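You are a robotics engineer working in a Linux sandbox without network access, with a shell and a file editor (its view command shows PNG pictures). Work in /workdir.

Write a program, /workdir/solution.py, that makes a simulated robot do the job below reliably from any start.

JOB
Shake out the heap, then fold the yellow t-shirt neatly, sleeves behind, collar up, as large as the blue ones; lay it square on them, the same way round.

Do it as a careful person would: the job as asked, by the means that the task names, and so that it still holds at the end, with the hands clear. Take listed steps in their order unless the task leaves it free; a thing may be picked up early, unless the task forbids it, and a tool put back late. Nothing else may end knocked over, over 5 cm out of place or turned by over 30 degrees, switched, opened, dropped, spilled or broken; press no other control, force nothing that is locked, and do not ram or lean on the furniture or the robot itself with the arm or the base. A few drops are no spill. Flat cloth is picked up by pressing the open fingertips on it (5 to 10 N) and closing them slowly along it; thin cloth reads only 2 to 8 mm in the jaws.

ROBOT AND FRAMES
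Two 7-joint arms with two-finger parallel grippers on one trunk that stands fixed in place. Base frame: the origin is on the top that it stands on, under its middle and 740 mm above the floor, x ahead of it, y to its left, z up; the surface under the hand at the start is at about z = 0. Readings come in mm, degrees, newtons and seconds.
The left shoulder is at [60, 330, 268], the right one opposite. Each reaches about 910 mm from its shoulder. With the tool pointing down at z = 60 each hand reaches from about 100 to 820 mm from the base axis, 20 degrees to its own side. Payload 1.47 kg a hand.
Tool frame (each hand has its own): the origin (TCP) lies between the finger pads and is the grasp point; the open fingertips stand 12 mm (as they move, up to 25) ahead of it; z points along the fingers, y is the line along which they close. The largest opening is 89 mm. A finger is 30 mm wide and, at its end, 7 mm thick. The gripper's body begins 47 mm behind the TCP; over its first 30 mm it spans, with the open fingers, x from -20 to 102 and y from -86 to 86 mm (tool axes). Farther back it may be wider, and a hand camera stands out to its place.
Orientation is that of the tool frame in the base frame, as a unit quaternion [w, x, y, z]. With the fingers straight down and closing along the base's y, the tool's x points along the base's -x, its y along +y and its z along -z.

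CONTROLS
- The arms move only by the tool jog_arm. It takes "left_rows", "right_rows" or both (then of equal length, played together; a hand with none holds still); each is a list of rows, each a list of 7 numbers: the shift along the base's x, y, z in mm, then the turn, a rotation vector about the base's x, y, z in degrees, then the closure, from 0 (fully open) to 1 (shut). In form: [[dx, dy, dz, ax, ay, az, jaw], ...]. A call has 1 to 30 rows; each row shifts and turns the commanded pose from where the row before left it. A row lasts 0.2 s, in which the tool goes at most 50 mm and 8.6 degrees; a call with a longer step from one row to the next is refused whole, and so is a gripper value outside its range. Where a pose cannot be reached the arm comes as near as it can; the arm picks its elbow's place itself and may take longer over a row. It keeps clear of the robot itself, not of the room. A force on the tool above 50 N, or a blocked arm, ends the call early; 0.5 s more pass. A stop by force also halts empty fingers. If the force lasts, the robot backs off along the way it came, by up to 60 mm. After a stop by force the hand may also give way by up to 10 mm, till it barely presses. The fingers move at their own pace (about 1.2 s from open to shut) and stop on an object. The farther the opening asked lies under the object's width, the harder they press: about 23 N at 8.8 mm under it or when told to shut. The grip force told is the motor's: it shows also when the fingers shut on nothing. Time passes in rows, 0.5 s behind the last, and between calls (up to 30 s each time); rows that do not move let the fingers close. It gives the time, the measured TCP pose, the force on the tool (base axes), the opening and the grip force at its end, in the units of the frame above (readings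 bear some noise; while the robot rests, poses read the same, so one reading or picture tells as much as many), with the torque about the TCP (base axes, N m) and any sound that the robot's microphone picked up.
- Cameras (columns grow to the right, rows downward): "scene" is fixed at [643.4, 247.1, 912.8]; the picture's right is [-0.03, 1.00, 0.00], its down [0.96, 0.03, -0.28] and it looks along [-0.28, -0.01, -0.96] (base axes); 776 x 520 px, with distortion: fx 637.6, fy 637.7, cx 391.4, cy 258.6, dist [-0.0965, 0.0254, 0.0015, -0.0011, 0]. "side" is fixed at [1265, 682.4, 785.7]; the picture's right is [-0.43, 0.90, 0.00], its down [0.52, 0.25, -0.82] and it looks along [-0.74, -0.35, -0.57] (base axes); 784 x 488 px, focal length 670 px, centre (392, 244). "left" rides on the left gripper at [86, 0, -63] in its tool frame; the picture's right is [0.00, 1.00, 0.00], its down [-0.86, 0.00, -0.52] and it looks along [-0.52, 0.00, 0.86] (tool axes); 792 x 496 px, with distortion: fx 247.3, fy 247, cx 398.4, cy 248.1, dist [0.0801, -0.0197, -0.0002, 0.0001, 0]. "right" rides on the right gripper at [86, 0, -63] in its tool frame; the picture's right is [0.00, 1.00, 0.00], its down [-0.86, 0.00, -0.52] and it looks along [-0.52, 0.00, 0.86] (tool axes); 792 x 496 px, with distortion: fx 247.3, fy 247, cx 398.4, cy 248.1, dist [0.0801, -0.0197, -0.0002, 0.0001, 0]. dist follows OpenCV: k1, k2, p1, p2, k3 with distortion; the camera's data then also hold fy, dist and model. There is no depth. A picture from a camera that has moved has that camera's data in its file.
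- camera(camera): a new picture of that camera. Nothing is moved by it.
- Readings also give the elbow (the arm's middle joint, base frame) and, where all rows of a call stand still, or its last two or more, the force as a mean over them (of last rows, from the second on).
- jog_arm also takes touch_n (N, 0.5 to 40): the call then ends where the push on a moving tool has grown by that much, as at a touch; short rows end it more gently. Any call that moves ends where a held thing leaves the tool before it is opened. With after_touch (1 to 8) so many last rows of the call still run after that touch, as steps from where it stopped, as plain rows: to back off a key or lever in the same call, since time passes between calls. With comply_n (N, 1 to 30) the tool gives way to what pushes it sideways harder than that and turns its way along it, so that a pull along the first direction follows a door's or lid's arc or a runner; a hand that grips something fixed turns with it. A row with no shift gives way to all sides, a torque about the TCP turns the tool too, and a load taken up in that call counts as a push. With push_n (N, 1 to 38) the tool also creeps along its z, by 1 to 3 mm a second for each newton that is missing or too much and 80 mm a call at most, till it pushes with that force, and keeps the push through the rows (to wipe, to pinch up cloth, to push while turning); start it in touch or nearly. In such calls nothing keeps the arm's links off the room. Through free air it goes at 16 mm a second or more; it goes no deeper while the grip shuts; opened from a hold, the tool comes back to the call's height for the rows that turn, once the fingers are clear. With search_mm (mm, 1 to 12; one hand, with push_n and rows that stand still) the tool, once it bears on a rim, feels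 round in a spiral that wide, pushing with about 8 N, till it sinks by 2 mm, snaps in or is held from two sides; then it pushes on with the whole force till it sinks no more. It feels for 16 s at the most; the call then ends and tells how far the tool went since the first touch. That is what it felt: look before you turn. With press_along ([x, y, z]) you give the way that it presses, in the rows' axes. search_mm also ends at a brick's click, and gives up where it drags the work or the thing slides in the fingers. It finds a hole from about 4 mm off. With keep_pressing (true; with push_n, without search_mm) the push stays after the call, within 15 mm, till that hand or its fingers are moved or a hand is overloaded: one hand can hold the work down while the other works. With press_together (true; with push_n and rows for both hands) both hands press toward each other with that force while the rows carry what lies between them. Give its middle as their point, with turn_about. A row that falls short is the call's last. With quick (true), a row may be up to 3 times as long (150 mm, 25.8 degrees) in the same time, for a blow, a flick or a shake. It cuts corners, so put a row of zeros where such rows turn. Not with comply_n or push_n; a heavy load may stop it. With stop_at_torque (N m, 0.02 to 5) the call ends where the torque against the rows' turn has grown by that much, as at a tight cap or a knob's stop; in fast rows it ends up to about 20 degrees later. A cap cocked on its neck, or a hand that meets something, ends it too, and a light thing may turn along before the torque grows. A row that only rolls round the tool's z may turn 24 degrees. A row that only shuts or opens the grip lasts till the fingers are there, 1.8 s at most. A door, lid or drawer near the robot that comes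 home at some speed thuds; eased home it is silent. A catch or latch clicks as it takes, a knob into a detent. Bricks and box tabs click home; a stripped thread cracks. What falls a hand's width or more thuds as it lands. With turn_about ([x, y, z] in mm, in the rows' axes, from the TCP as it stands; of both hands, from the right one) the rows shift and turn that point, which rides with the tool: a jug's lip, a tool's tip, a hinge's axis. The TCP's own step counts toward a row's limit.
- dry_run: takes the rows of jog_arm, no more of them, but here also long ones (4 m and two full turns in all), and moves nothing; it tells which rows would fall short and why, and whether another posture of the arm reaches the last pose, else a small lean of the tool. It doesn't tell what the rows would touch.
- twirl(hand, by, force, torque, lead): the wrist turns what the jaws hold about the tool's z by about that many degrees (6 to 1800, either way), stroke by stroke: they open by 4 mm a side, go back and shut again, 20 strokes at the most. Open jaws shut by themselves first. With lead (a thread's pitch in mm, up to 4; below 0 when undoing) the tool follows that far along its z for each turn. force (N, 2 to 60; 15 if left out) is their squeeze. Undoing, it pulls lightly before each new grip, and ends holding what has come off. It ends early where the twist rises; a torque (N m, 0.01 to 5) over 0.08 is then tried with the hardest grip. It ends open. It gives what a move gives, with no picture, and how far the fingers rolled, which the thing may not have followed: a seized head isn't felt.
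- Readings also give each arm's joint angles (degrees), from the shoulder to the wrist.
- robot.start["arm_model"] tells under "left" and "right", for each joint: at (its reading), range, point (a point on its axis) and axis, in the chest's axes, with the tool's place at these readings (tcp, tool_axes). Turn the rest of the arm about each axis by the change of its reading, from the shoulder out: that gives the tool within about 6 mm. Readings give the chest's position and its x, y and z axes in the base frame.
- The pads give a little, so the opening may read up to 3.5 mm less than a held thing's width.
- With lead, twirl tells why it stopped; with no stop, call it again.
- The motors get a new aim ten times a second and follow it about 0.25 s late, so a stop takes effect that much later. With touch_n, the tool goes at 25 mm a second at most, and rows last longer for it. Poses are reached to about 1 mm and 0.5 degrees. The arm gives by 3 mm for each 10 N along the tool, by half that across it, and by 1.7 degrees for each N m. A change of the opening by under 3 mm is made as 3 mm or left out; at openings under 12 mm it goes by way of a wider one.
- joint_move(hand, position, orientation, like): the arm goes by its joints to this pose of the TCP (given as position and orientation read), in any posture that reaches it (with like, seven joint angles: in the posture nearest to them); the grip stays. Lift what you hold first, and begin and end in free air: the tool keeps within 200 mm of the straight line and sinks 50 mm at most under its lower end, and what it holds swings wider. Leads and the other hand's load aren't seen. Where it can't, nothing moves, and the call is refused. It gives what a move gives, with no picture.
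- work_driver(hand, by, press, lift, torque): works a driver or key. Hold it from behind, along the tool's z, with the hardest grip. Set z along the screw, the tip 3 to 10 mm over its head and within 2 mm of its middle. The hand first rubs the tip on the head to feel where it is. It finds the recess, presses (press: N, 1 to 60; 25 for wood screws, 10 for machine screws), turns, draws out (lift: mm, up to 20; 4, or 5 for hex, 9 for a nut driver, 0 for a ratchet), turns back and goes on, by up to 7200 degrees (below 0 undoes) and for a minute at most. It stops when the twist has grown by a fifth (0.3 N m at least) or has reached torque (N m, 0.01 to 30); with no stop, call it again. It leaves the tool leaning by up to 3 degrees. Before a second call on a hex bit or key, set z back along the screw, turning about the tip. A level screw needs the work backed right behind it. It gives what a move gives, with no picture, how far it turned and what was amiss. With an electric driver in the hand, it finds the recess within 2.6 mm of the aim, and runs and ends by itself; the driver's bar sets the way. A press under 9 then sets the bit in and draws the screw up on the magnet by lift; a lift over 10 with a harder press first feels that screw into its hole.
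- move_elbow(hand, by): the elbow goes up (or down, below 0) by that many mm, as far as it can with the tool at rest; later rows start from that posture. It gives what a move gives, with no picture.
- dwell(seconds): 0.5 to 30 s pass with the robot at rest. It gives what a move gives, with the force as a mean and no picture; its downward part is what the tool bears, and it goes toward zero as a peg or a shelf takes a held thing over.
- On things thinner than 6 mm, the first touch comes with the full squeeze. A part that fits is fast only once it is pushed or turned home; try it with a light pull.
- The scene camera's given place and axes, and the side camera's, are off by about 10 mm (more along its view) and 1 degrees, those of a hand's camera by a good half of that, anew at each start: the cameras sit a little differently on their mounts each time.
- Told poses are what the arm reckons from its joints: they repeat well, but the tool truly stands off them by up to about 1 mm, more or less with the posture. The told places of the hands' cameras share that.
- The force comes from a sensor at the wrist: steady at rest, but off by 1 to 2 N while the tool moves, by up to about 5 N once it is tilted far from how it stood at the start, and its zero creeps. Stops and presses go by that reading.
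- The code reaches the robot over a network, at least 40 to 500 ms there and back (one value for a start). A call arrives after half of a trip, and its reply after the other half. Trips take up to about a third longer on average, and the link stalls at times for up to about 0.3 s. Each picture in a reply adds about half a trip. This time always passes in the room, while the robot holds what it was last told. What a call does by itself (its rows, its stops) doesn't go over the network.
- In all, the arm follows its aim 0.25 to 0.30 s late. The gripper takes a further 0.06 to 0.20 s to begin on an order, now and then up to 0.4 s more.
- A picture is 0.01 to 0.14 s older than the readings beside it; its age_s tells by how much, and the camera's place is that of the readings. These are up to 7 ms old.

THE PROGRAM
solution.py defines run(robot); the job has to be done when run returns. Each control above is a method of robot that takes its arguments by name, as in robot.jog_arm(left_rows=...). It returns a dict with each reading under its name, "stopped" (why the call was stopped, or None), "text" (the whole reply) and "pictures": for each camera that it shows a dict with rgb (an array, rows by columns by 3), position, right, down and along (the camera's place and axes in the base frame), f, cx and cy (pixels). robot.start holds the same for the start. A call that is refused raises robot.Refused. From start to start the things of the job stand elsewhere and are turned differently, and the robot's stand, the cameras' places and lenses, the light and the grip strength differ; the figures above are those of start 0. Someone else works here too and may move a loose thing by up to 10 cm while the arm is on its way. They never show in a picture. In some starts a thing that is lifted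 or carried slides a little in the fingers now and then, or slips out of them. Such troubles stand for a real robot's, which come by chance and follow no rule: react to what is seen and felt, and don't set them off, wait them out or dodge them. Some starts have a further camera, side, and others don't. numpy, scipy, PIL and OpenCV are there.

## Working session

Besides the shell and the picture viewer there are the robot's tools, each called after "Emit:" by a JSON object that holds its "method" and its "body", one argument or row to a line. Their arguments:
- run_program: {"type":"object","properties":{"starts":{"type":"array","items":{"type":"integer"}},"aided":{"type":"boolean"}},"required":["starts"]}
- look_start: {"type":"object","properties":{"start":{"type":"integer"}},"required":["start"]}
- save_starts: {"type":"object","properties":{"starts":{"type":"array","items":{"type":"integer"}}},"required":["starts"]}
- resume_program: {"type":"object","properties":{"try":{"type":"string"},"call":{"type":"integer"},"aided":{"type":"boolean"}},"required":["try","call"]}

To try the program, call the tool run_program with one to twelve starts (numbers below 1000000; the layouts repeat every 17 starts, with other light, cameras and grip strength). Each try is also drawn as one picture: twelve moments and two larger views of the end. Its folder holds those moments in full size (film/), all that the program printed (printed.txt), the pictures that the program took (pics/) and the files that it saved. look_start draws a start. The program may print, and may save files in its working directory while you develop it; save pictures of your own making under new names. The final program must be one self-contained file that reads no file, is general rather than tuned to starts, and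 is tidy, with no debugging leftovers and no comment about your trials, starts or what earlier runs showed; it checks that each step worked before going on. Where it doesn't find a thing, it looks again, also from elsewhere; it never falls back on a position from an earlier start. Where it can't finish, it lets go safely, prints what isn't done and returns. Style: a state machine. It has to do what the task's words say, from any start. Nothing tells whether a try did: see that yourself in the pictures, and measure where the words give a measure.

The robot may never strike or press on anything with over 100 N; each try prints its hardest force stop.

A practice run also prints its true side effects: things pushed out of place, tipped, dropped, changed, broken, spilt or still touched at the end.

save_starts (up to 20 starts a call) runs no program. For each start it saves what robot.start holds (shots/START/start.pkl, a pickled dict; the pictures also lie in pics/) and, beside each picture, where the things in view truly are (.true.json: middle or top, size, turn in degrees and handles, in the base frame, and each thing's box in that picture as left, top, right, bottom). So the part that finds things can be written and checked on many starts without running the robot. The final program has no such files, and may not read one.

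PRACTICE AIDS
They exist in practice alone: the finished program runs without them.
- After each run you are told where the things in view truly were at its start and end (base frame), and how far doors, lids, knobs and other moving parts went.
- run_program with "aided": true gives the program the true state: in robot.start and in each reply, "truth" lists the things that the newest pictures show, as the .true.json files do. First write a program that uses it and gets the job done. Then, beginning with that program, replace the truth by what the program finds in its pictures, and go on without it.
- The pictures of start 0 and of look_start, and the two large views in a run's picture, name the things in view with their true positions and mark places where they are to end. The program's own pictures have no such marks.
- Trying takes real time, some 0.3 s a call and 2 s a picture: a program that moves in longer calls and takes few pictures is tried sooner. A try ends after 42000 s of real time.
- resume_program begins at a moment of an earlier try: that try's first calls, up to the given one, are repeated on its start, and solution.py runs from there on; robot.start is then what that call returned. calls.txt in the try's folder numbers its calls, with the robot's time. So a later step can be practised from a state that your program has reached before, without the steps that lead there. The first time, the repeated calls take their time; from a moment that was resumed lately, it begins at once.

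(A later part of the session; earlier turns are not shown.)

```bash
cd /workdir; sed -n 437,456p src/b_arm.py; ls runs | tail -20; dev/f.sh 034_start1001 190 | head -90
```

```text
    def prove(self):
        """Tells whether the course also holds between its stages."""
        self.stages = np.interp(np.arange(2 * len(self.stages) - 1) / 2, np.arange(len(self.stages)), self.stages)
        planned, cost = self.strain, self.cost
        self.choose(self.settled[None])
        if self.strain > max(planned + 1.5, 5):
            self.polish(4)
        self.cost = cost + 2 * (self.strain - planned)
        return self.strain < 10

    def go_on(self, key, postures):
        """Reckon the rest of the way anew from the arms' true postures at a key. Tells whether it can be done."""
        self.begun, self.stages, self.play = postures, self.stages[self.stages >= key], self.play * (self.owners > key)
        planned = self.strain
        self.choose(self.settled[None])
        if self.strain > max(planned + 1.5, 5):
            self.polish(5)
        return self.strain < 14
025_start48
031_start106
031_start109
031_start110
031_start111
031_start113
031_start116
032_start104
032_start105
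032_start112
032_start114
032_start118
032_start128
033_start128
034_start1000
034_start1001
034_start1002
034_start1003
034_start1004
034_start1005
  NECK top 111 contrast 0.015
  NECK top 121 contrast 0.065
  NECK top 111 contrast 0.008
  NECK top 121 contrast 0.008
  NECK top 111 contrast 0.009
  NECK top 121 contrast 0.055
  NECK top 111 contrast 0.016
  NECK top 121 contrast 0.011
  PILE [-236.6 -415.3    0. ] 131.2 [213.8 242.8] 
  SEE 1 area 35284 open 0 flat 0 face 0 [] None  clock 125
  HOLD one sure 0.04  spot [325, 93] 216 side 1 keep 0 lift 1 s0.1 r[266, 35, 7]>[297, 72, 10] 2s
  PINCH r w3.6 z10 0s
  SEE 2 area 59380 open 0 flat 0 face 0 [] None  clock 1144
  HOLD one sure 0.23  spot [325, 93] 216 side 1 keep 0 lift 1 s0.0 r[306, 63, 7]>[297, 72, 9] 3s
  PINCH r w3.2 z5 0s
  SEE 3 area 58440 open 0 flat 0 face 0 [] None  clock 1707
  HOLD one sure 0.26  spot [368, 8] 204 side 1 keep 0 lift 1 s0.0 r[306, 67, 7]>[336, -6, 9] 2s
  PINCH r w4.0 z6 0s
  SEE 4 area 59004 open 0 flat 0 face 0 [] None  clock 2472
  HOLD one sure 0.31  spot [346, 29] 204 side 1 keep 0 lift 1 s0.0 r[343, 7, 7]>[314, 15, 9] 2s
  PINCH r w4.4 z5 0s
  SEE 5 area 55884 open 0 flat 0 face 0 [] None  clock 3159
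  HOLD one sure 0.15  spot [346, 29] 204 side 1 keep 0 lift 1 s0.0 r[308, 39, 7]>[314, 15, 9] 2s
  PINCH r w5.6 z5 0s
  SEE 6 area 57936 open 0 flat 0 face 0 [] None  clock 4607
  HOLD one sure 0.13  spot [346, 29] 204 side 1 keep 0 lift 1 s0.0 r[328, 27, 7]>[314, 15, 9] 2s
  PINCH r w5.2 z5 0s
  SEE 7 area 58908 open 0 flat 0 face 0 [] None  clock 5342
  HOLD one sure 0.10  spot [346, 29] 204 side 1 keep 0 lift 1 s0.0 r[345, 16, 7]>[314, 15, 10] 3s
  PINCH r w4.4 z5 0s
  SEE 8 area 61404 open 0 flat 0 face 0 [] None  clock 6097
  HOLD one sure 0.12  spot [346, 29] 204 side 1 keep 0 lift 1 s0.0 r[325, 39, 7]>[314, 15, 9] 2s
  PINCH r w4.8 z6 0s
  SEE 9 area 62680 open 0 flat 0 face 0 [] None  clock 6780
  HOLD one sure 0.11  spot [346, 29] 204 side 1 keep 0 lift 1 s0.0 r[324, 32, 7]>[314, 15, 9] 2s
  PINCH r w4.8 z5 0s
  SEE 10 area 58432 open 0 flat 0 face 0 [] None  clock 7629
  HOLD one sure 0.20  spot [346, 29] 204 side 1 keep 0 lift 1 s0.0 r[330, 25, 7]>[314, 15, 9] 2s
  PINCH r w5.2 z6 0s
  SEE 11 area 59632 open 0 flat 0 face 0 [] None  clock 8348
  HOLD one sure 0.11  spot [346, 29] 204 side 1 keep 0 lift 1 s0.0 r[332, 27, 7]>[314, 15, 9] 2s
  PINCH r w5.2 z6 0s
  SEE 12 area 59564 open 0 flat 0 face 0 [] None  clock 9117
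  HOLD one sure 0.15  spot [346, 29] 204 side 1 keep 0 lift 1 s0.0 r[332, 33, 7]>[314, 15, 9] 2s
Not done: the yellow shirt does not lie folded on the pile. Stopped while shaking the shirt out: time cap.
```

```bash
cd /workdir; dev/f.sh 034_start1004 210 | tail -42; grep -n "camera" runs/034_start1004/calls.txt | sed -n '85,125p' | cut -c1-90 | tr '\n' ';'; ls runs/034_start1004/pics | tail -120 | grep png | tr '\n' ' '
```

```text
    profile 1 96 98 100 100 99 98 96 95 95 93 93 91 92 92 94 95 96 98
    profile -1 91 106 135 137 142 144 148 152 155 158 160 206 210 208 206 206 203 179
  TAKE 10 keys s0.0 l[645, 604, 4]>[583, 427, 25]
  PINCH l w3.6 z1 0s
  FOLDS {1: 94, -1: 98} FOLD_SIDE [304, 512] 340.8 
    profile 1 94 96 98 99 99 97 95 95 93 93 91 91 91 91 93 94 96 98
    profile -1 129 159 152 145 135 127 117 105 103 101 100 101 99 98 96 94 93 88
  TAKE 10 keys s0.1 l[362, 625, 4]>[344, 573, 14]
  PINCH l w3.6 z3 0s
  FOLDS {1: 93, -1: 102} FOLD_HALF [303, 510] 341.1 
    profile 1 93 95 97 98 97 96 94 93 93 91 90 89 89 91 92 92 95 97
    profile -1 78 92 109 109 107 106 103 105 105 105 102 102 101 100 97 97 95 89
  TAKE 10 keys s6.2 l[765, 432, 12]>[315, 582, 32] r[703, 291, 19]>[279, 445, 33]
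  PINCH l w3.6 z7 r w2.5 z16 0s
  NECK top 110 contrast 0.058
  NECK top 110 contrast 0.058
  PACKET at [442.2  41.6] turn 4.9 size [201.9 235. ] want [214.7 243.7] mf 445 {'size': 0.58, 'out': 0.21, 'corners': 0.33, 'creases': 0.0, 'collar': 0.52} own [376.2 492.1] 167.7 pile [285.1  57.3] 162.8 cloc
  TAKE 12 keys s0.9 l[313, 591, 10]>[239, 147, 69] r[273, 432, 9]>[192, 14, 64]
  PINCH l w5.9 z10 r w5.6 z6 0s
  NECK top 109 contrast 0.074
  TROUBLE 'the folded shirt is not neat: creases'
  NECK top 109 contrast 0.074
  PACKET at [-8.1  6.4] turn -4.1 size [213.7 233.4] want [214.7 243.7] mf 16 {'size': 0.47, 'out': 0.32, 'corners': 0.83, 'creases': 1.61, 'collar': 0.41} own [276.6  51.5] 158.7 pile [285.1  57.3] 162.8 clock
  HOLD one sure 0.05  spot [278, 220] 24 side 1 keep 0 lift 1 s0.4 l[380, 93, 51]>[310, 234, 15] 3s
  PINCH l w9.5 z50 0s
  SEE 15 area 48484 open 0 flat 0 face 0 [] None  clock 6794
  HOLD AH sure 0.10  spot [339, 496] 336 side -1 keep 0 lift 1 s0.3 l[556, 386, 7]>[462, 688, 10] r[268, 223, 7]>[279, 277, 11] 5s
  PINCH l w3.6 z4 r w7.3 z14 0s
  SEE 16 area 61196 open 0 flat 0 face 0 [] None  clock 7523
  HOLD HS sure 0.32  spot [276, 432] 348 side -1 keep 0 lift 1 s0.3 l[442, 654, 7]>[358, 650, 11] r[443, 292, 11]>[262, 200, 24] 4s
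  PINCH l w3.6 z4 r w5.3 z7 0s
  SEE 17 area 89824 open 0 flat 0 face 0 [] None  clock 8043
  HOLD AH sure 0.09  spot [276, 390] 0 side -1 keep 0 lift 1 s0.3 l[565, 440, 8]>[311, 615, 12] r[264, 223, 7]>[311, 165, 41] 5s
  PINCH l w3.9 z2 r w5.9 z4 0s
  SEE 18 area 116396 open 0 flat 0 face 0 [] None  clock 8544
  HOLD HS sure 0.84  spot [276, 432] 348 side -1 keep 0 lift 1 s0.1 l[593, 536, 7]>[358, 650, 11] r[605, 219, 12]>[262, 200, 24] 4s
  PINCH l w4.5 z3 r w5.6 z8 0s
  NECK top 466 contrast 0.017
  FACE 1 call 339 frame [445.  623.7] 272.8
  SEE 19 area 156108 open 1 flat 0 face 1 [1.6 0.5 1.  0.7 1.4] ([445, 624], 273)  clock 9004
  HOLD AA sure 0.98  spot [296, 496] 336 side -1 keep 0 lift 1 s0.6 l[352, 203, 11]>[389, 619, 8] r[618, 226, 13]>[267, 345, 11] 6s
Not done: the yellow shirt does not lie folded on the pile. Stopped while shaking the shirt out: time cap.
233:233 482.9 s camera;234:234 483.2 s camera;235:235 483.4 s camera;239:239 494.9 s camera;240:240 495.4 s camera;248:248 515.9 s camera;249:249 516.1 s camera;250:250 516.3 s camera;254:254 525.6 s camera;264:264 548.5 s camera;265:265 548.8 s camera;266:266 549.0 s camera;268:268 553.0 s camera;269:269 553.2 s camera;270:270 553.4 s camera;274:274 567.5 s camera;275:275 568.1 s camera;286:286 592.6 s camera;287:287 592.9 s camera;288:288 593.2 s camera;292:292 604.9 s camera;293:293 605.5 s camera;303:303 629.2 s camera;304:304 629.4 s camera;305:305 629.7 s camera;307:307 634.0 s camera;308:308 634.2 s camera;309:309 634.4 s camera;313:313 650.1 s camera;314:314 650.7 s camera;325:325 674.5 s camera;326:326 674.7 s camera;327:327 675.0 s camera;329:329 680.0 s camera;330:330 680.2 s camera;331:331 680.5 s camera;336:336 692.6 s camera;337:337 693.2 s camera;347:347 715.5 s camera;348:348 715.8 s camera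;349:349 716.0 s camera;216_left.png 223_right.png 224_left.png 225_scene.png 228_left.png 236_right.png 237_left.png 238_scene.png 242_left.png 243_right.png 253_right.png 254_left.png 255_scene.png 258_left.png 259_right.png 260_scene.png 264_left.png 265_right.png 274_right.png 275_left.png 276_scene.png 280_left.png 291_left.png 292_right.png 293_scene.png 295_right.png 296_left.png 297_scene.png 301_left.png 302_right.png 314_right.png 315_left.png 316_scene.png 320_left.png 321_right.png 332_right.png 333_left.png 334_scene.png 336_right.png 337_left.png 338_scene.png 342_left.png 343_right.png 355_right.png 356_left.png 357_scene.png 359_right.png 360_left.png 361_scene.png 366_left.png 367_right.png 377_right.png 378_left.png 379_scene.png 384_right.png 385_left.png 386_scene.png 388_right.png 389_left.png 390_scene.png 
```

```bash
cd /workdir; cat dev/z.py; python dev/z.py 2 760 034_start1004/pics/236_right.png 034_start1004/pics/237_left.png 034_start1004/pics/238_scene.png 034_start1004/pics/223_right.png
```

```text
import sys,cv2,glob,numpy as np
sys.path.insert(0,'/workdir/dev')
from pm import mont
items=[]
for a in sys.argv[3:]:
    g,*crop=a.split(':')
    for f in sorted(glob.glob('/workdir/runs/'+g)):
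        im=cv2.imread(f)
        if crop: x0,y0,x1,y1=map(int,crop[0].split(',')); im=im[y0:y1,x0:x1]
        items.append((np.clip(im*min(115/np.median(im),2.5),0,255).astype('u1'),f.split('/runs/')[1][:3]+' '+f.split('/')[-1][:-4]))
mont(items,int(sys.argv[1]),int(sys.argv[2]))
```

View /tmp/m.jpg

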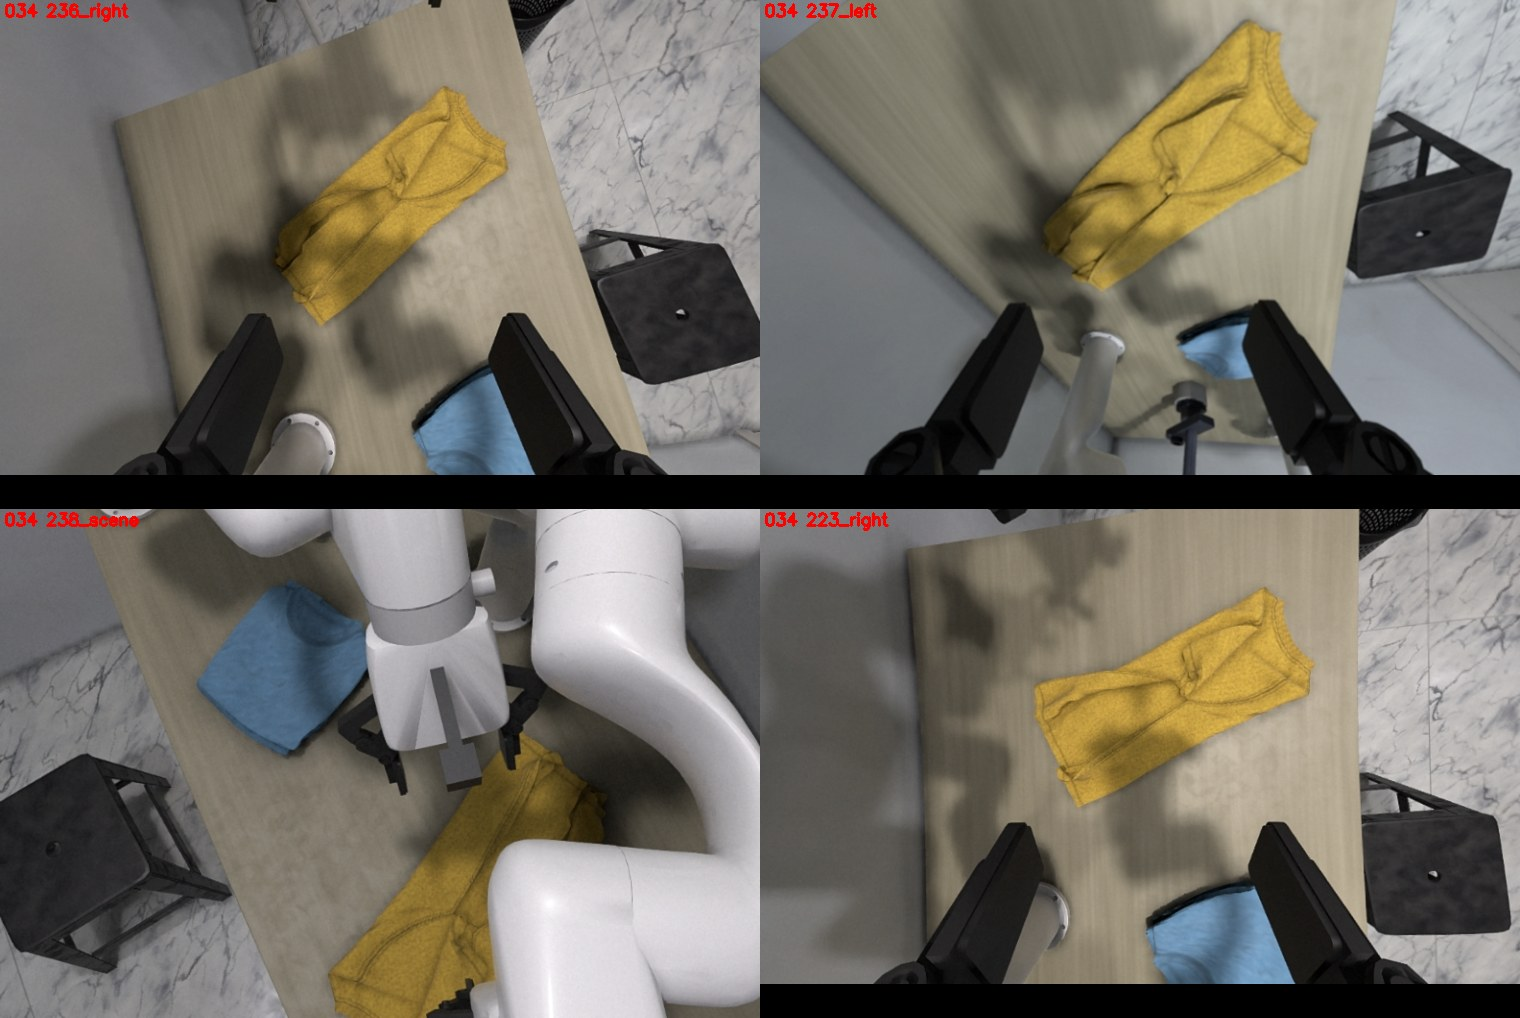

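```bash
cd /workdir; python dev/z.py 2 760 034_start1004/pics/253_right.png:190,60,600,400 034_start1004/pics/258_left.png:190,60,600,400 034_start1004/pics/274_right.png:190,60,600,400 034_start1004/pics/275_left.png:190,60,600,400
```

```text
(no output)
```

View /tmp/m.jpg

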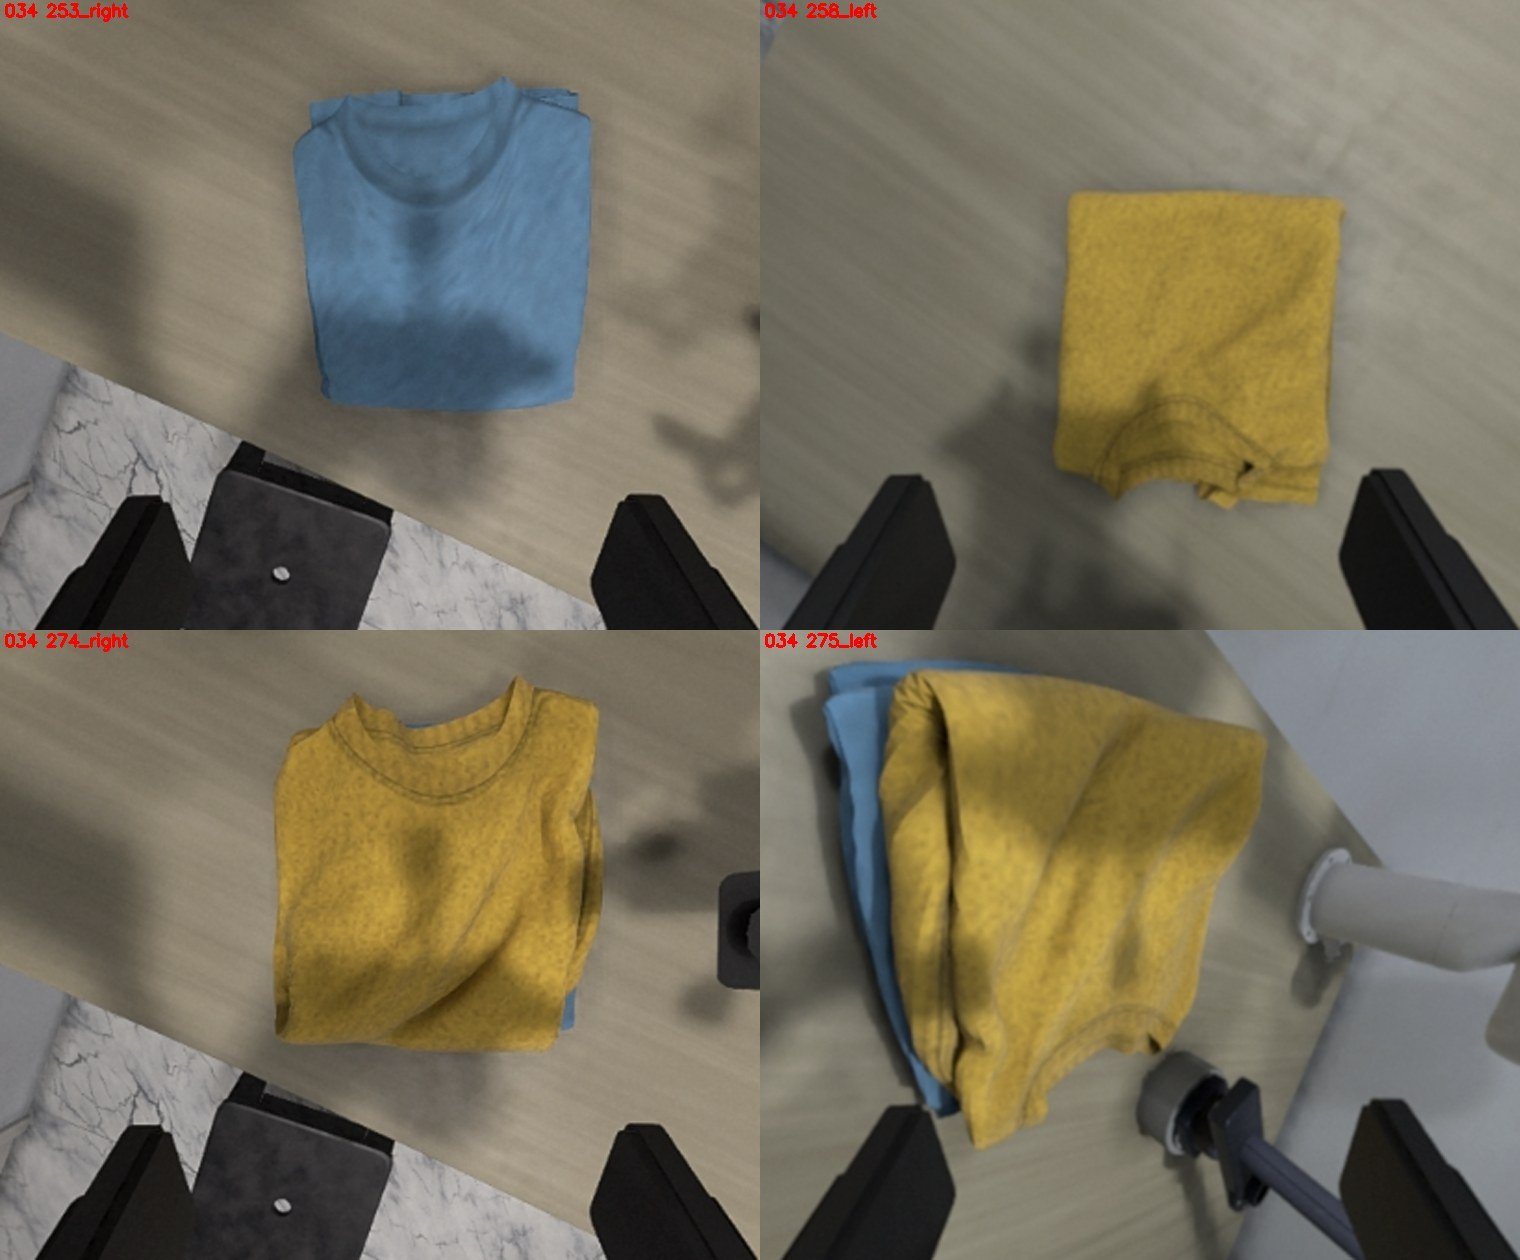

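```bash
cd /workdir; export OPENBLAS_NUM_THREADS=1; cat /tmp/s9.py; cat dev/spots.py | head -40; python dev/sheet.py 4 380 'runs/034_start1001/c0[1-8].jpg' 'runs/034_start1001/c1[0-3].jpg'
```

```text
import sys; sys.path.insert(0,'/workdir/dev')
from spots import *
import spots as S
ims=[]
for i in map(int,sys.argv[1:]):
    h=handler(i); t=time.time(); sp=Spots(h,Folder(h,SIZE),Carrier(h,SIZE)); room=h.room
    k=2.0; im=np.full((900,900,3),255,'u1'); c0=room.table.origin; px=lambda p:np.stack([450-(p[...,1]-c0[1])/k,450-(p[...,0]-c0[0])/k],-1).astype('i4')
    c=np.array([(room.end-a)*room.axes[0]+(room.wall-b)*room.axes[1] for a,b in((0,0),(1430,0),(1430,810),(0,810))]); cv2.fillPoly(im,[px(c)],(190,215,225)); cv2.line(im,px(c[0]),px(c[1]),(0,0,0),3)
    for p in h.planner.posts: cv2.circle(im,px(p),int(p[2]/k),(60,60,60),-1)
    for hand,b in h.bases.items(): cv2.putText(im,hand[0],px(b),0,.8,(255,255,255),2); cv2.circle(im,px(b),int(780/k),(150,150,150),1)
    cv2.fillPoly(im,[px(room.pile.corners())],(200,140,60)); cv2.circle(im,px(room.pile.at([0,100])),6,(90,40,0),-1)
    cv2.polylines(im,[px(sp.home.at(pattern()))],True,(0,160,200),2)
    order=np.argsort(sp.folding); seen=[]
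    for j in order[:4000]:
        f=sp.frames[j]
        if all(norm(f.origin-g.origin)+3*abs(wrap(f.angle-g.angle))>200 for g in seen) and len(seen)<7:
            seen.append(f); cv2.arrowedLine(im,px(f.origin),px(f.at((0,470))),(0,0,200),1,tipLength=.05); cv2.putText(im,'%.0f'%sp.folding[j],px(f.origin),0,.6,(0,0,200),2); print(i,f.origin[:2].round(),f.angle,sp.folding[j].round(1),sp.proven[j].round(1))
    print(i,'home',sp.home.origin.round(),sp.home.angle,'room',bearing(room.axes[0]).round(),room.end,room.wall,'%.0fs'%(time.time()-t)); ims.append(im)
cv2.imwrite('/tmp/m.jpg',np.hstack(ims))
import sys; sys.path.insert(0,'/workdir/dev')
from lib import *
from mock0 import Kin
PILES={2:(-211,99,50),3:(-262,231,44),4:(-268,172,38),5:(-237,176,20),6:(-201,173,65),7:(-189,150,49),9:(-164,121,61),10:(-172,147,35),12:(-227,122,50),13:(-271,166,27),16:(-295,261,60),15:(-213,-390,130),14:(496,-321,210)}
SIZE=np.array([215.,244.])
def true_pile(i):
    k=Kin(i); b=[t for t in k.truth if 'blue' in t['name']]
    if b and i%17 not in(15,): return Box(b[0]['centre'],b[0]['yaw']+90,SIZE,41.)
    x,y,a=PILES[i%17]; return Box([x,y,0],a,SIZE,41.)
def handler(i):
    k=Kin(i); k.room.pile=true_pile(i); return Handler(Body(k),k.room)
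def canvas(h):
    room=h.room; im=np.full((440,440,3),255,'u1'); px=lambda p:np.stack([220-p[...,1]/4.6,240-p[...,0]/4.6],-1).astype('i4')
    c=np.array([(room.end-a)*room.axes[0]+(room.wall-b)*room.axes[1] for a,b in((0,0),(1430,0),(1430,810),(0,810))]); cv2.fillPoly(im,[px(c)],(190,215,225)); cv2.line(im,px(c[0]),px(c[1]),(0,0,0),3)
    for p in h.planner.posts: cv2.circle(im,px(p),int(p[2]/4.6),(60,60,60),-1)
    cv2.fillPoly(im,[px(room.pile.corners())],(200,140,60)); cv2.circle(im,px(room.pile.at([0,100])),4,(90,40,0),-1); return im,px
def describe(c,full=True):
    if not c: return print('  no course')
    print('  COURSE strain %.1f cost %.1f'%(c.strain,c.cost),len(c.stages),'stages')
    for k in range(c.count*full):
        print('    ',k,*['%s %s yaw %4.0f lean %2.0f to %4.0f |'%(h[0],p.round(),bearing(f[:,0]),np.degrees(np.arccos(-f[2,2])),bearing(f[:,2])) for h,(p,f) in c.poses(k).items()])
def sheet(ims,cols=3):
    while len(ims)%cols: ims.append(ims[0]*0)
    cv2.imwrite('/tmp/m.jpg',np.vstack([np.hstack(ims[i:i+cols]) for i in range(0,len(ims),cols)]))
```

View /tmp/m.jpg

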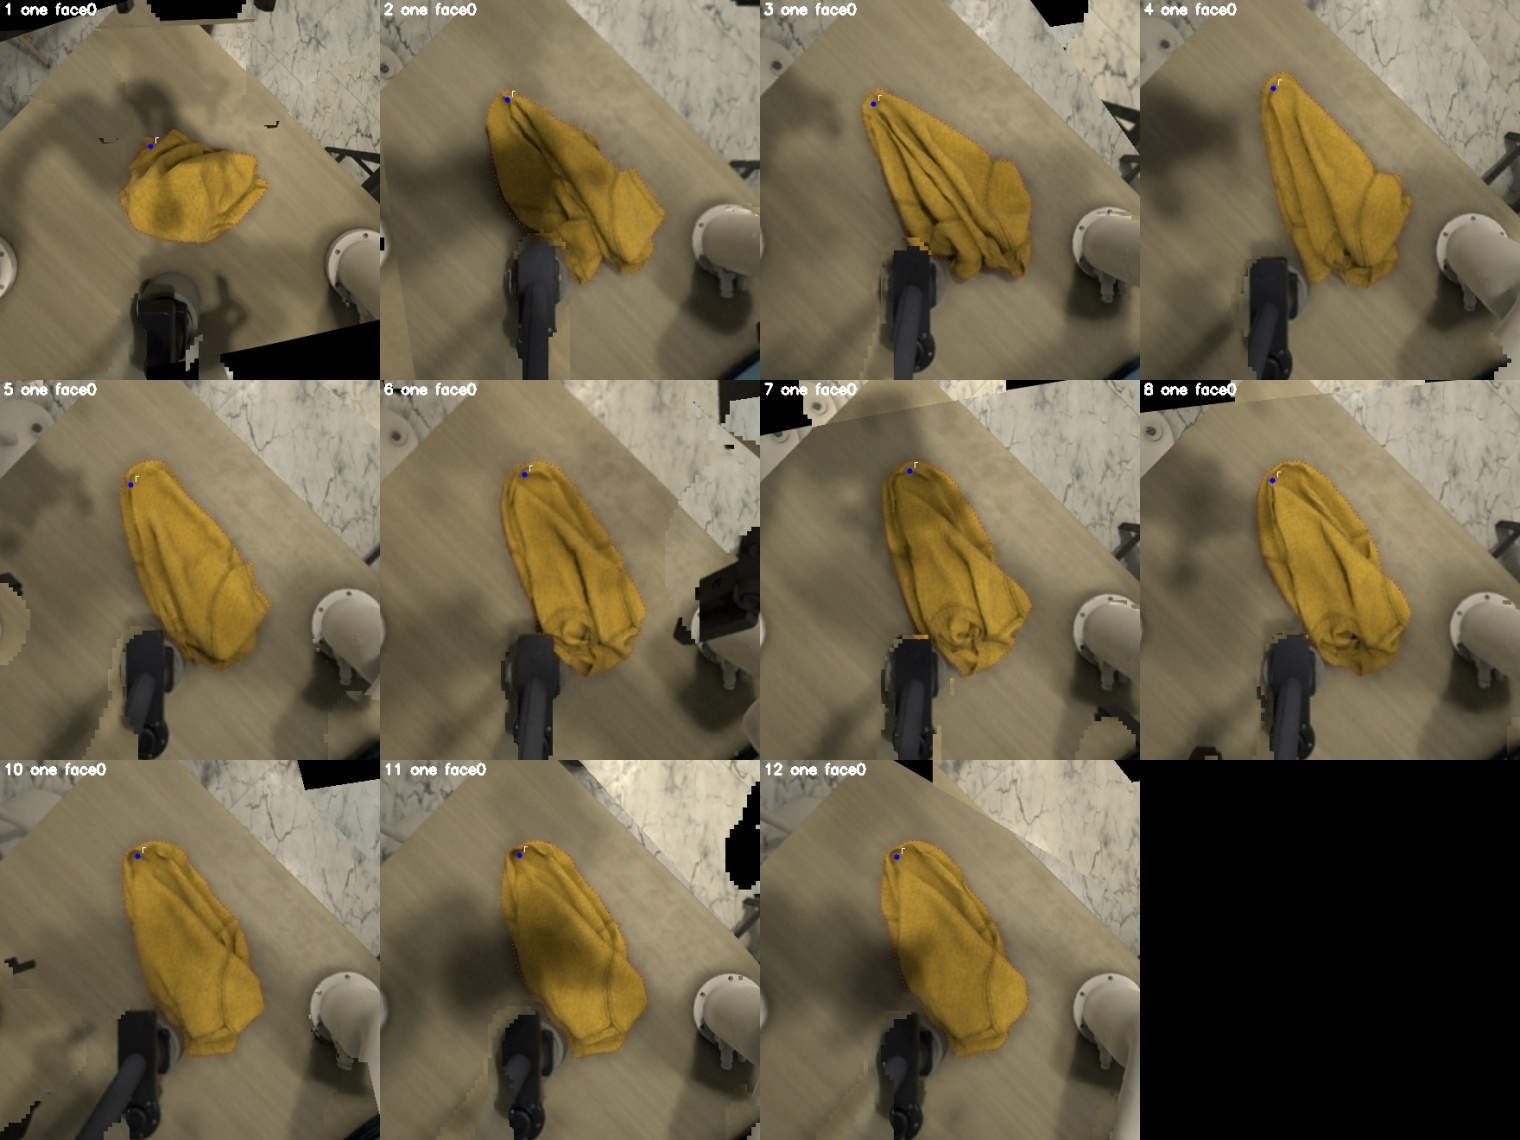

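```bash
cd /workdir; export OPENBLAS_NUM_THREADS=1; (timeout 500 python /tmp/s9.py 15 16 > /tmp/s9.txt 2>&1; cat /tmp/s9.txt); cat dev/views.py | head -40
```

```text
15 [ 262. -185.] 96.0 -38.3 0.0
15 [-587. -270.] 24.0 -38.0 0.0
15 [-205.  -58.] 216.0 -34.3 0.0
15 [ 113. -206.] 48.0 -24.0 0.0
15 [-566. -122.] 288.0 -20.9 0.0
15 [156. 260.] 288.0 -18.1 0.0
15 [453.  91.] 216.0 -17.1 0.0
15 home [113. 260.   0.] 312.0 room 45.0 420 440 147s
16 [ 255. -259.] 60.0 -19.2 0.0
16 [552.  -4.] 204.0 -10.5 0.3
16 [233. 187.] 288.0 -8.5 0.0
16 [ 530. -153.] 144.0 -8.4 0.0
16 [361. 144.] 252.0 -2.9 0.0
16 [ 424. -259.] 120.0 3.1 0.0
16 [ 170. -174.] 24.0 5.3 0.0
16 home [552.  38.   0.] 216.0 room -45.0 519 543 84s
"""views of a logged run, with shifts and blinds"""
import sys; sys.path.insert(0,'/workdir/dev')
from lib import *
import os
def run_views(run,startno):
    d='/workdir/runs/'+run; files=sorted(glob.glob(d+'/pics/*.png'),key=lambda f:int(os.path.basename(f).split('_')[0]))
    first=[f for f in files if os.path.basename(f).startswith('000_')]; files=[f for f in files if f not in first]
    s=pickle.load(open(d+'/start.pkl','rb')) if os.path.exists(d+'/start.pkl') else start(startno); arms=arms_of(s); shifts={h:camera_shift(View(s['pictures'][h]),s[h+'_width']) for h in HANDS}
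    out=[]; k=0; now=s
    for n,(name,args,r) in enumerate(recs(d+'/log.pkl'),1):
        if 'left_position' in r: now=r
        if name!='camera': continue
        cam=args['camera']; f=files[k]; k+=1; assert cam in f,(f,cam)
        def load(f=f,cam=cam,now=now):
            v=loadview(f); v.position+=shifts.get(cam,np.zeros(3))@v.axes; v.name=os.path.basename(f)
            def pose(h):
                w,x,y,z=now[h+'_orientation']; fr=Rotation.from_quat([x,y,z,w]).as_matrix(); return now[h+'_position']+TIP*fr[:,2],fr
            sp={h:arms[h].spheres(np.radians(now[h+'_joint angles'])[None])[0] for h in HANDS}
            v.blinds=np.concatenate([POLE_SPHERES]+[own_blinds(sp[h],*pose(h)) if h==cam else with_radii(sp[h],RADII+14) for h in HANDS]); return v
        out.append((n,cam,load,r.get('truth')))
    return out
def seen(run):
    out=[]
    for tag,origin,step,bits,shape,truth,n in recs(f'/workdir/runs/{run}/seen.pkl'):
        out.append((tag,Outline(Grid(origin,step),np.unpackbits(bits)[:shape[0]*shape[1]].reshape(shape)>0),truth,n))
    return out
```

View /tmp/m.jpg

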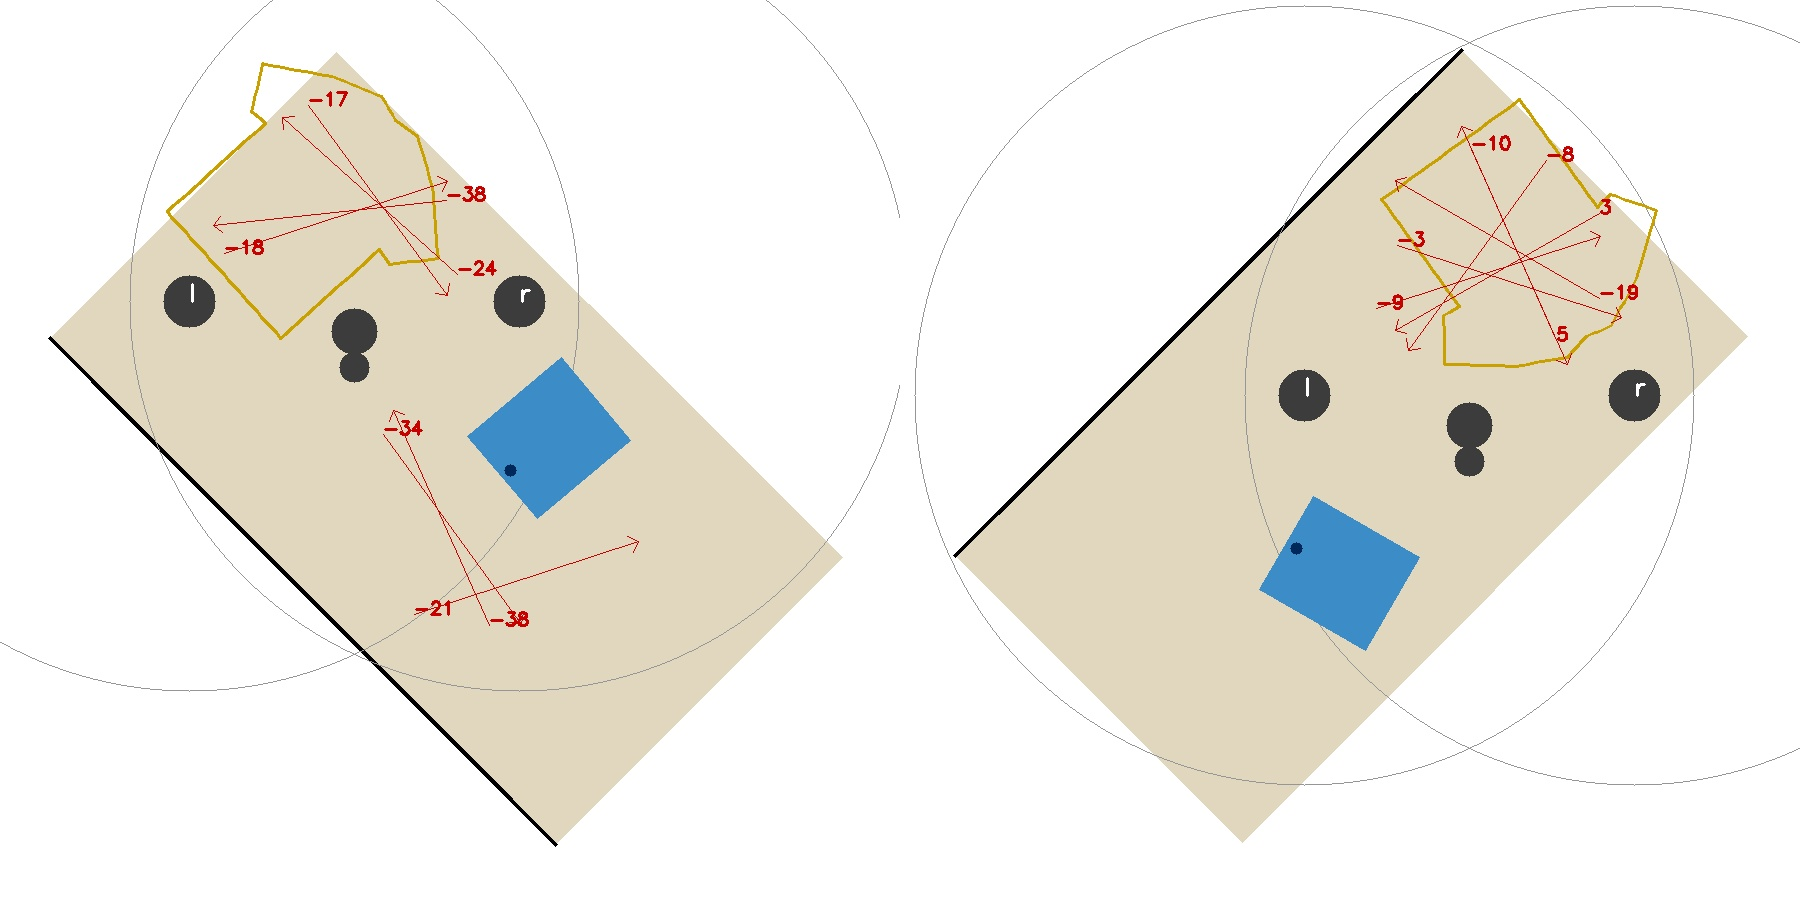

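```bash
cd /workdir; cat dev/ed.py; cat /tmp/a3.py; cat dev/mk.sh; dev/f.sh 034_start1002 200 | grep -v "NECK\|PINCH\|profile" | cut -c1-190 | head -80
```

```text
def edit(f,*pairs):
    s=open('/workdir/'+f).read()
    for a,b in pairs:
        assert s.count(a)==1,(f,a,s.count(a)); s=s.replace(a,b)
    open('/workdir/'+f,'w').write(s)
import sys; sys.path.insert(0,'/workdir/dev')
from lib import *
out=[]
for f in sorted(glob.glob('/workdir/runs/0[123]*_start*/printed.txt')):
    run=f.split('/')[-2]
    if int(run[:3]) not in (19,25,31,32,34): continue
    no=int(run.split('start')[1]); room=Room(*ROOMS[no%17]); L=open(f,errors='ignore').read().split('\n'); last=None; span=None; pile=None
    for l in L:
        m=re.match(r'  PILE \[\s*(\S+)\s+(\S+).*?\] (\S+)',l)
        if m: pile=Box([float(m[1]),float(m[2]),0],float(m[3]),np.array([215,244.]),41)
        m=re.match(r'  HOLD (\w+) sure (\S+) (straight)? ?spot \[(\S+), (\S+)\] (\d+) side (\S+).*lift (\S+)',l)
        if m: last=m; span=None
        if 'STRETCH' in l and 'span' in l: span=int(l.split()[2])
        if 'TROUBLE' in l: last=None
        m=re.match(r'  SEE (\d+) area (\d+) open (\d) flat (\d) face (\S+) (\[.*?\])',l)
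        if m and last and last[1]=='HH' and float(last[2])>0.8:
            fr=Frame([int(last[4]),int(last[5]),0],int(last[6])); posts=fr.local(np.array([[60,330,0],[60,-330,0],[0,0,0.]]))
            near=[p for p in posts if 150<p[1]<700 and abs(p[0])<400]
            e=lambda o,u: int(room.on_table(fr.at([(o,u),(-o,u)])).min())
            print(run[:3],no,'L%d'%(no%17),'#'+m[1],'spot',last[4],last[5],last[6],'lift',last[8],'span',span,'| posts',[(int(abs(p[0])),int(p[1])) for p in near],'edge',e(250,340),e(170,480),e(150,555),'pile',int(pile.outside(fr.at(pattern())).min()) if pile else '','| area',int(m[2])//1000,m[6].replace('  ',' '))
        if m: last=None
#!/bin/bash
# quiet mock runs: logs in /tmp/mock_START.txt
export OPENBLAS_NUM_THREADS=1
for a in "$@"; do python /workdir/dev/mock.py $a > /tmp/mock_$a.txt 2>&1; done
  PILE [-293.2  260.     0. ] 58.8 [215.9 244.7] 
  SEE 1 area 34896 open 0 flat 0 face 0 [] None  clock 177
  HOLD one sure 0.06  spot [617, -22] 192 side 1 keep 0 lift 1 s0.0 r[258, -91, 10]>[582, -29, 10] 3s
  SEE 2 area 58252 open 0 flat 0 face 0 [] None  clock 1121
  HOLD one sure 0.39  spot [617, -22] 192 side 1 keep 0 lift 1 s0.0 r[229, -95, 12]>[582, -29, 10] 3s
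  SEE 3 area 62772 open 0 flat 0 face 0 [] None  clock 1822
  HOLD HS sure 0.13  spot [446, 105] 240 side 1 keep 0 lift 1 s0.4 l[482, -9, 9]>[230, 189, 15] r[236, -220, 12]>[628, -41, 14] 6s
  FACE 1 call 82 frame [167.7  62.3] 325.7
  SEE 4 area 151904 open 1 flat 0 face 1 [2.  0.  1.2 0.5 1.8] ([168, 62], 326)  clock 2551
  HOLD HH sure 1.00  spot [489, 62] 228 side 1 keep 1 lift 1 s0.9 l[110, -78, 8]>[349, 142, 12] r[263, 168, 7]>[583, -69, 9] 85s
  FACE -1 call 106 frame [493.2  57.7] 229.0
  SEE 5 area 159060 open 1 flat 0 face -1 [1.  0.1 1.3 0.5 1.2] ([493, 58], 229)  clock 3227
  HOLD HH sure 1.00  spot [255, 168] 276 side -1 keep -1 lift 1 s2.3 l[363, 145, 7]>[416, 149, 9] r[587, -61, 4]>[102, 116, 8] 11s
  FACE 1 call 133 frame [262.9 158.9] 276.8
  SEE 6 area 157984 open 1 flat 0 face 1 [1.  0.2 1.1 0.3 1.3] ([263, 159], 277)  clock 4368
  HOLD HH sure 1.00  spot [255, 168] 276 side -1 keep -1 lift 1 s2.2 l[415, 161, 4]>[416, 149, 9] r[111, 128, 4]>[102, 116, 10] 6s
  FACE 1 call 158 frame [255.3 162.3] 276.5
  SEE 7 area 156488 open 1 flat 0 face 1 [1.  0.1 1.1 0.4 1.4] ([255, 162], 277)  clock 4992
  HOLD HH sure 1.00  spot [255, 168] 276 side -1 keep -1 lift 1 s2.7 l[410, 165, 3]>[416, 149, 9] r[110, 130, 4]>[102, 116, 12] 5s
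  FACE 1 call 183 frame [256.3 157. ] 276.8
  SEE 8 area 157680 open 1 flat 0 face 1 [0.9 0.1 1.2 0.3 1.3] ([256, 157], 277)  clock 5664
  HOLD HH sure 1.00  spot [255, 168] 276 side -1 keep -1 lift 1 s2.8 l[413, 159, 3]>[416, 149, 9] r[109, 123, 4]>[102, 116, 12] 4s
  FACE 1 call 208 frame [254.7 161.8] 276.6
  SEE 9 area 153420 open 1 flat 0 face 1 [1.1 0.  1.5 0.3 1.7] ([255, 162], 277)  clock 6274
  HOLD HH sure 1.00  spot [255, 168] 276 side -1 keep -1 lift 1 s2.8 l[411, 164, 3]>[416, 149, 9] r[108, 127, 4]>[102, 116, 12] 4s
REFUSED joint_move it found no way there; nothing moved
REFUSED joint_move it found no way there; nothing moved
REFUSED joint_move it found no way there; nothing moved
  FACE 1 call 237 frame [259.9 164.9] 276.1
  SEE 10 area 154584 open 1 flat 0 face 1 [1.2 0.1 1.3 0.3 1.6] ([260, 165], 276)  clock 6833
  HOLD HH sure 1.00  spot [255, 168] 276 side -1 keep -1 lift 1 s2.8 l[413, 165, 4]>[416, 149, 9] r[114, 131, 4]>[102, 116, 12] 4s
  FACE 1 call 265 frame [256.3 160. ] 277.0
  SEE 11 area 155224 open 1 flat 0 face 1 [0.8 0.  1.3 0.3 1.5] ([256, 160], 277)  clock 7509
  HOLD HH sure 1.00  spot [255, 168] 276 side -1 keep -1 lift 1 s2.8 l[410, 160, 4]>[416, 149, 9] r[110, 124, 4]>[102, 116, 12] 4s
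  FACE 1 call 292 frame [263.2 167.3] 274.4
  SEE 12 area 156608 open 1 flat 1 face 1 [1.  0.2 1.1 0.4 1.4] ([263, 167], 274)  clock 8107
  FOLDS {1: 98} FOLD_SIDE [263, 167] 274.4 
  TAKE 10 keys s3.6 l[100, 122, 6]>[224, 132, 16] r[89, -197, 9]>[281, -182, 19]
  FOLDS {1: 92, -1: 104} FOLD_SIDE [266, 171] 273.4 
  TAKE 10 keys s0.4 l[423, 161, 5]>[331, 156, 17] r[482, -207, 5]>[318, -217, 29]
  FOLDS {1: 92, -1: 105} FOLD_HALF [257, 171] 274.5 
  TAKE 10 keys s1.2 l[211, -270, 7]>[182, 153, 31] r[373, -269, 10]>[330, 177, 25]
  PACKET at [575.8 148.7] turn 37.9 size [204.7 236.3] want [215.9 244.7] mf 621 {'size': 0.51, 'out': 0.18, 'corners': 0.64, 'creases': 0.18, 'collar': 0.55} own [276.7  91. ] 96.9 pile [-2
  TAKE 15 keys s1.9 l[199, 157, 13]>[-310, 344, 63] r[344, 187, 7]>[-198, 291, 67]
  TROUBLE 'the folded shirt is not neat: size'
  PACKET at [-22.3  13.7] turn -8.4 size [222.  216.2] want [215.9 244.7] mf 40 {'size': 1.3, 'out': 0.5, 'corners': 0.6, 'creases': 0.0, 'collar': 0.67} own [-305.8  284.5] 50.4 pile [-293.
  HOLD one sure 0.06  spot [617, -22] 192 side 1 keep 0 lift 1 s3.0 l[-303, 166, 53]>[582, -29, 8] 7s
Not done: the yellow shirt does not lie folded on the pile. Stopped while shaking the shirt out: time cap.
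```

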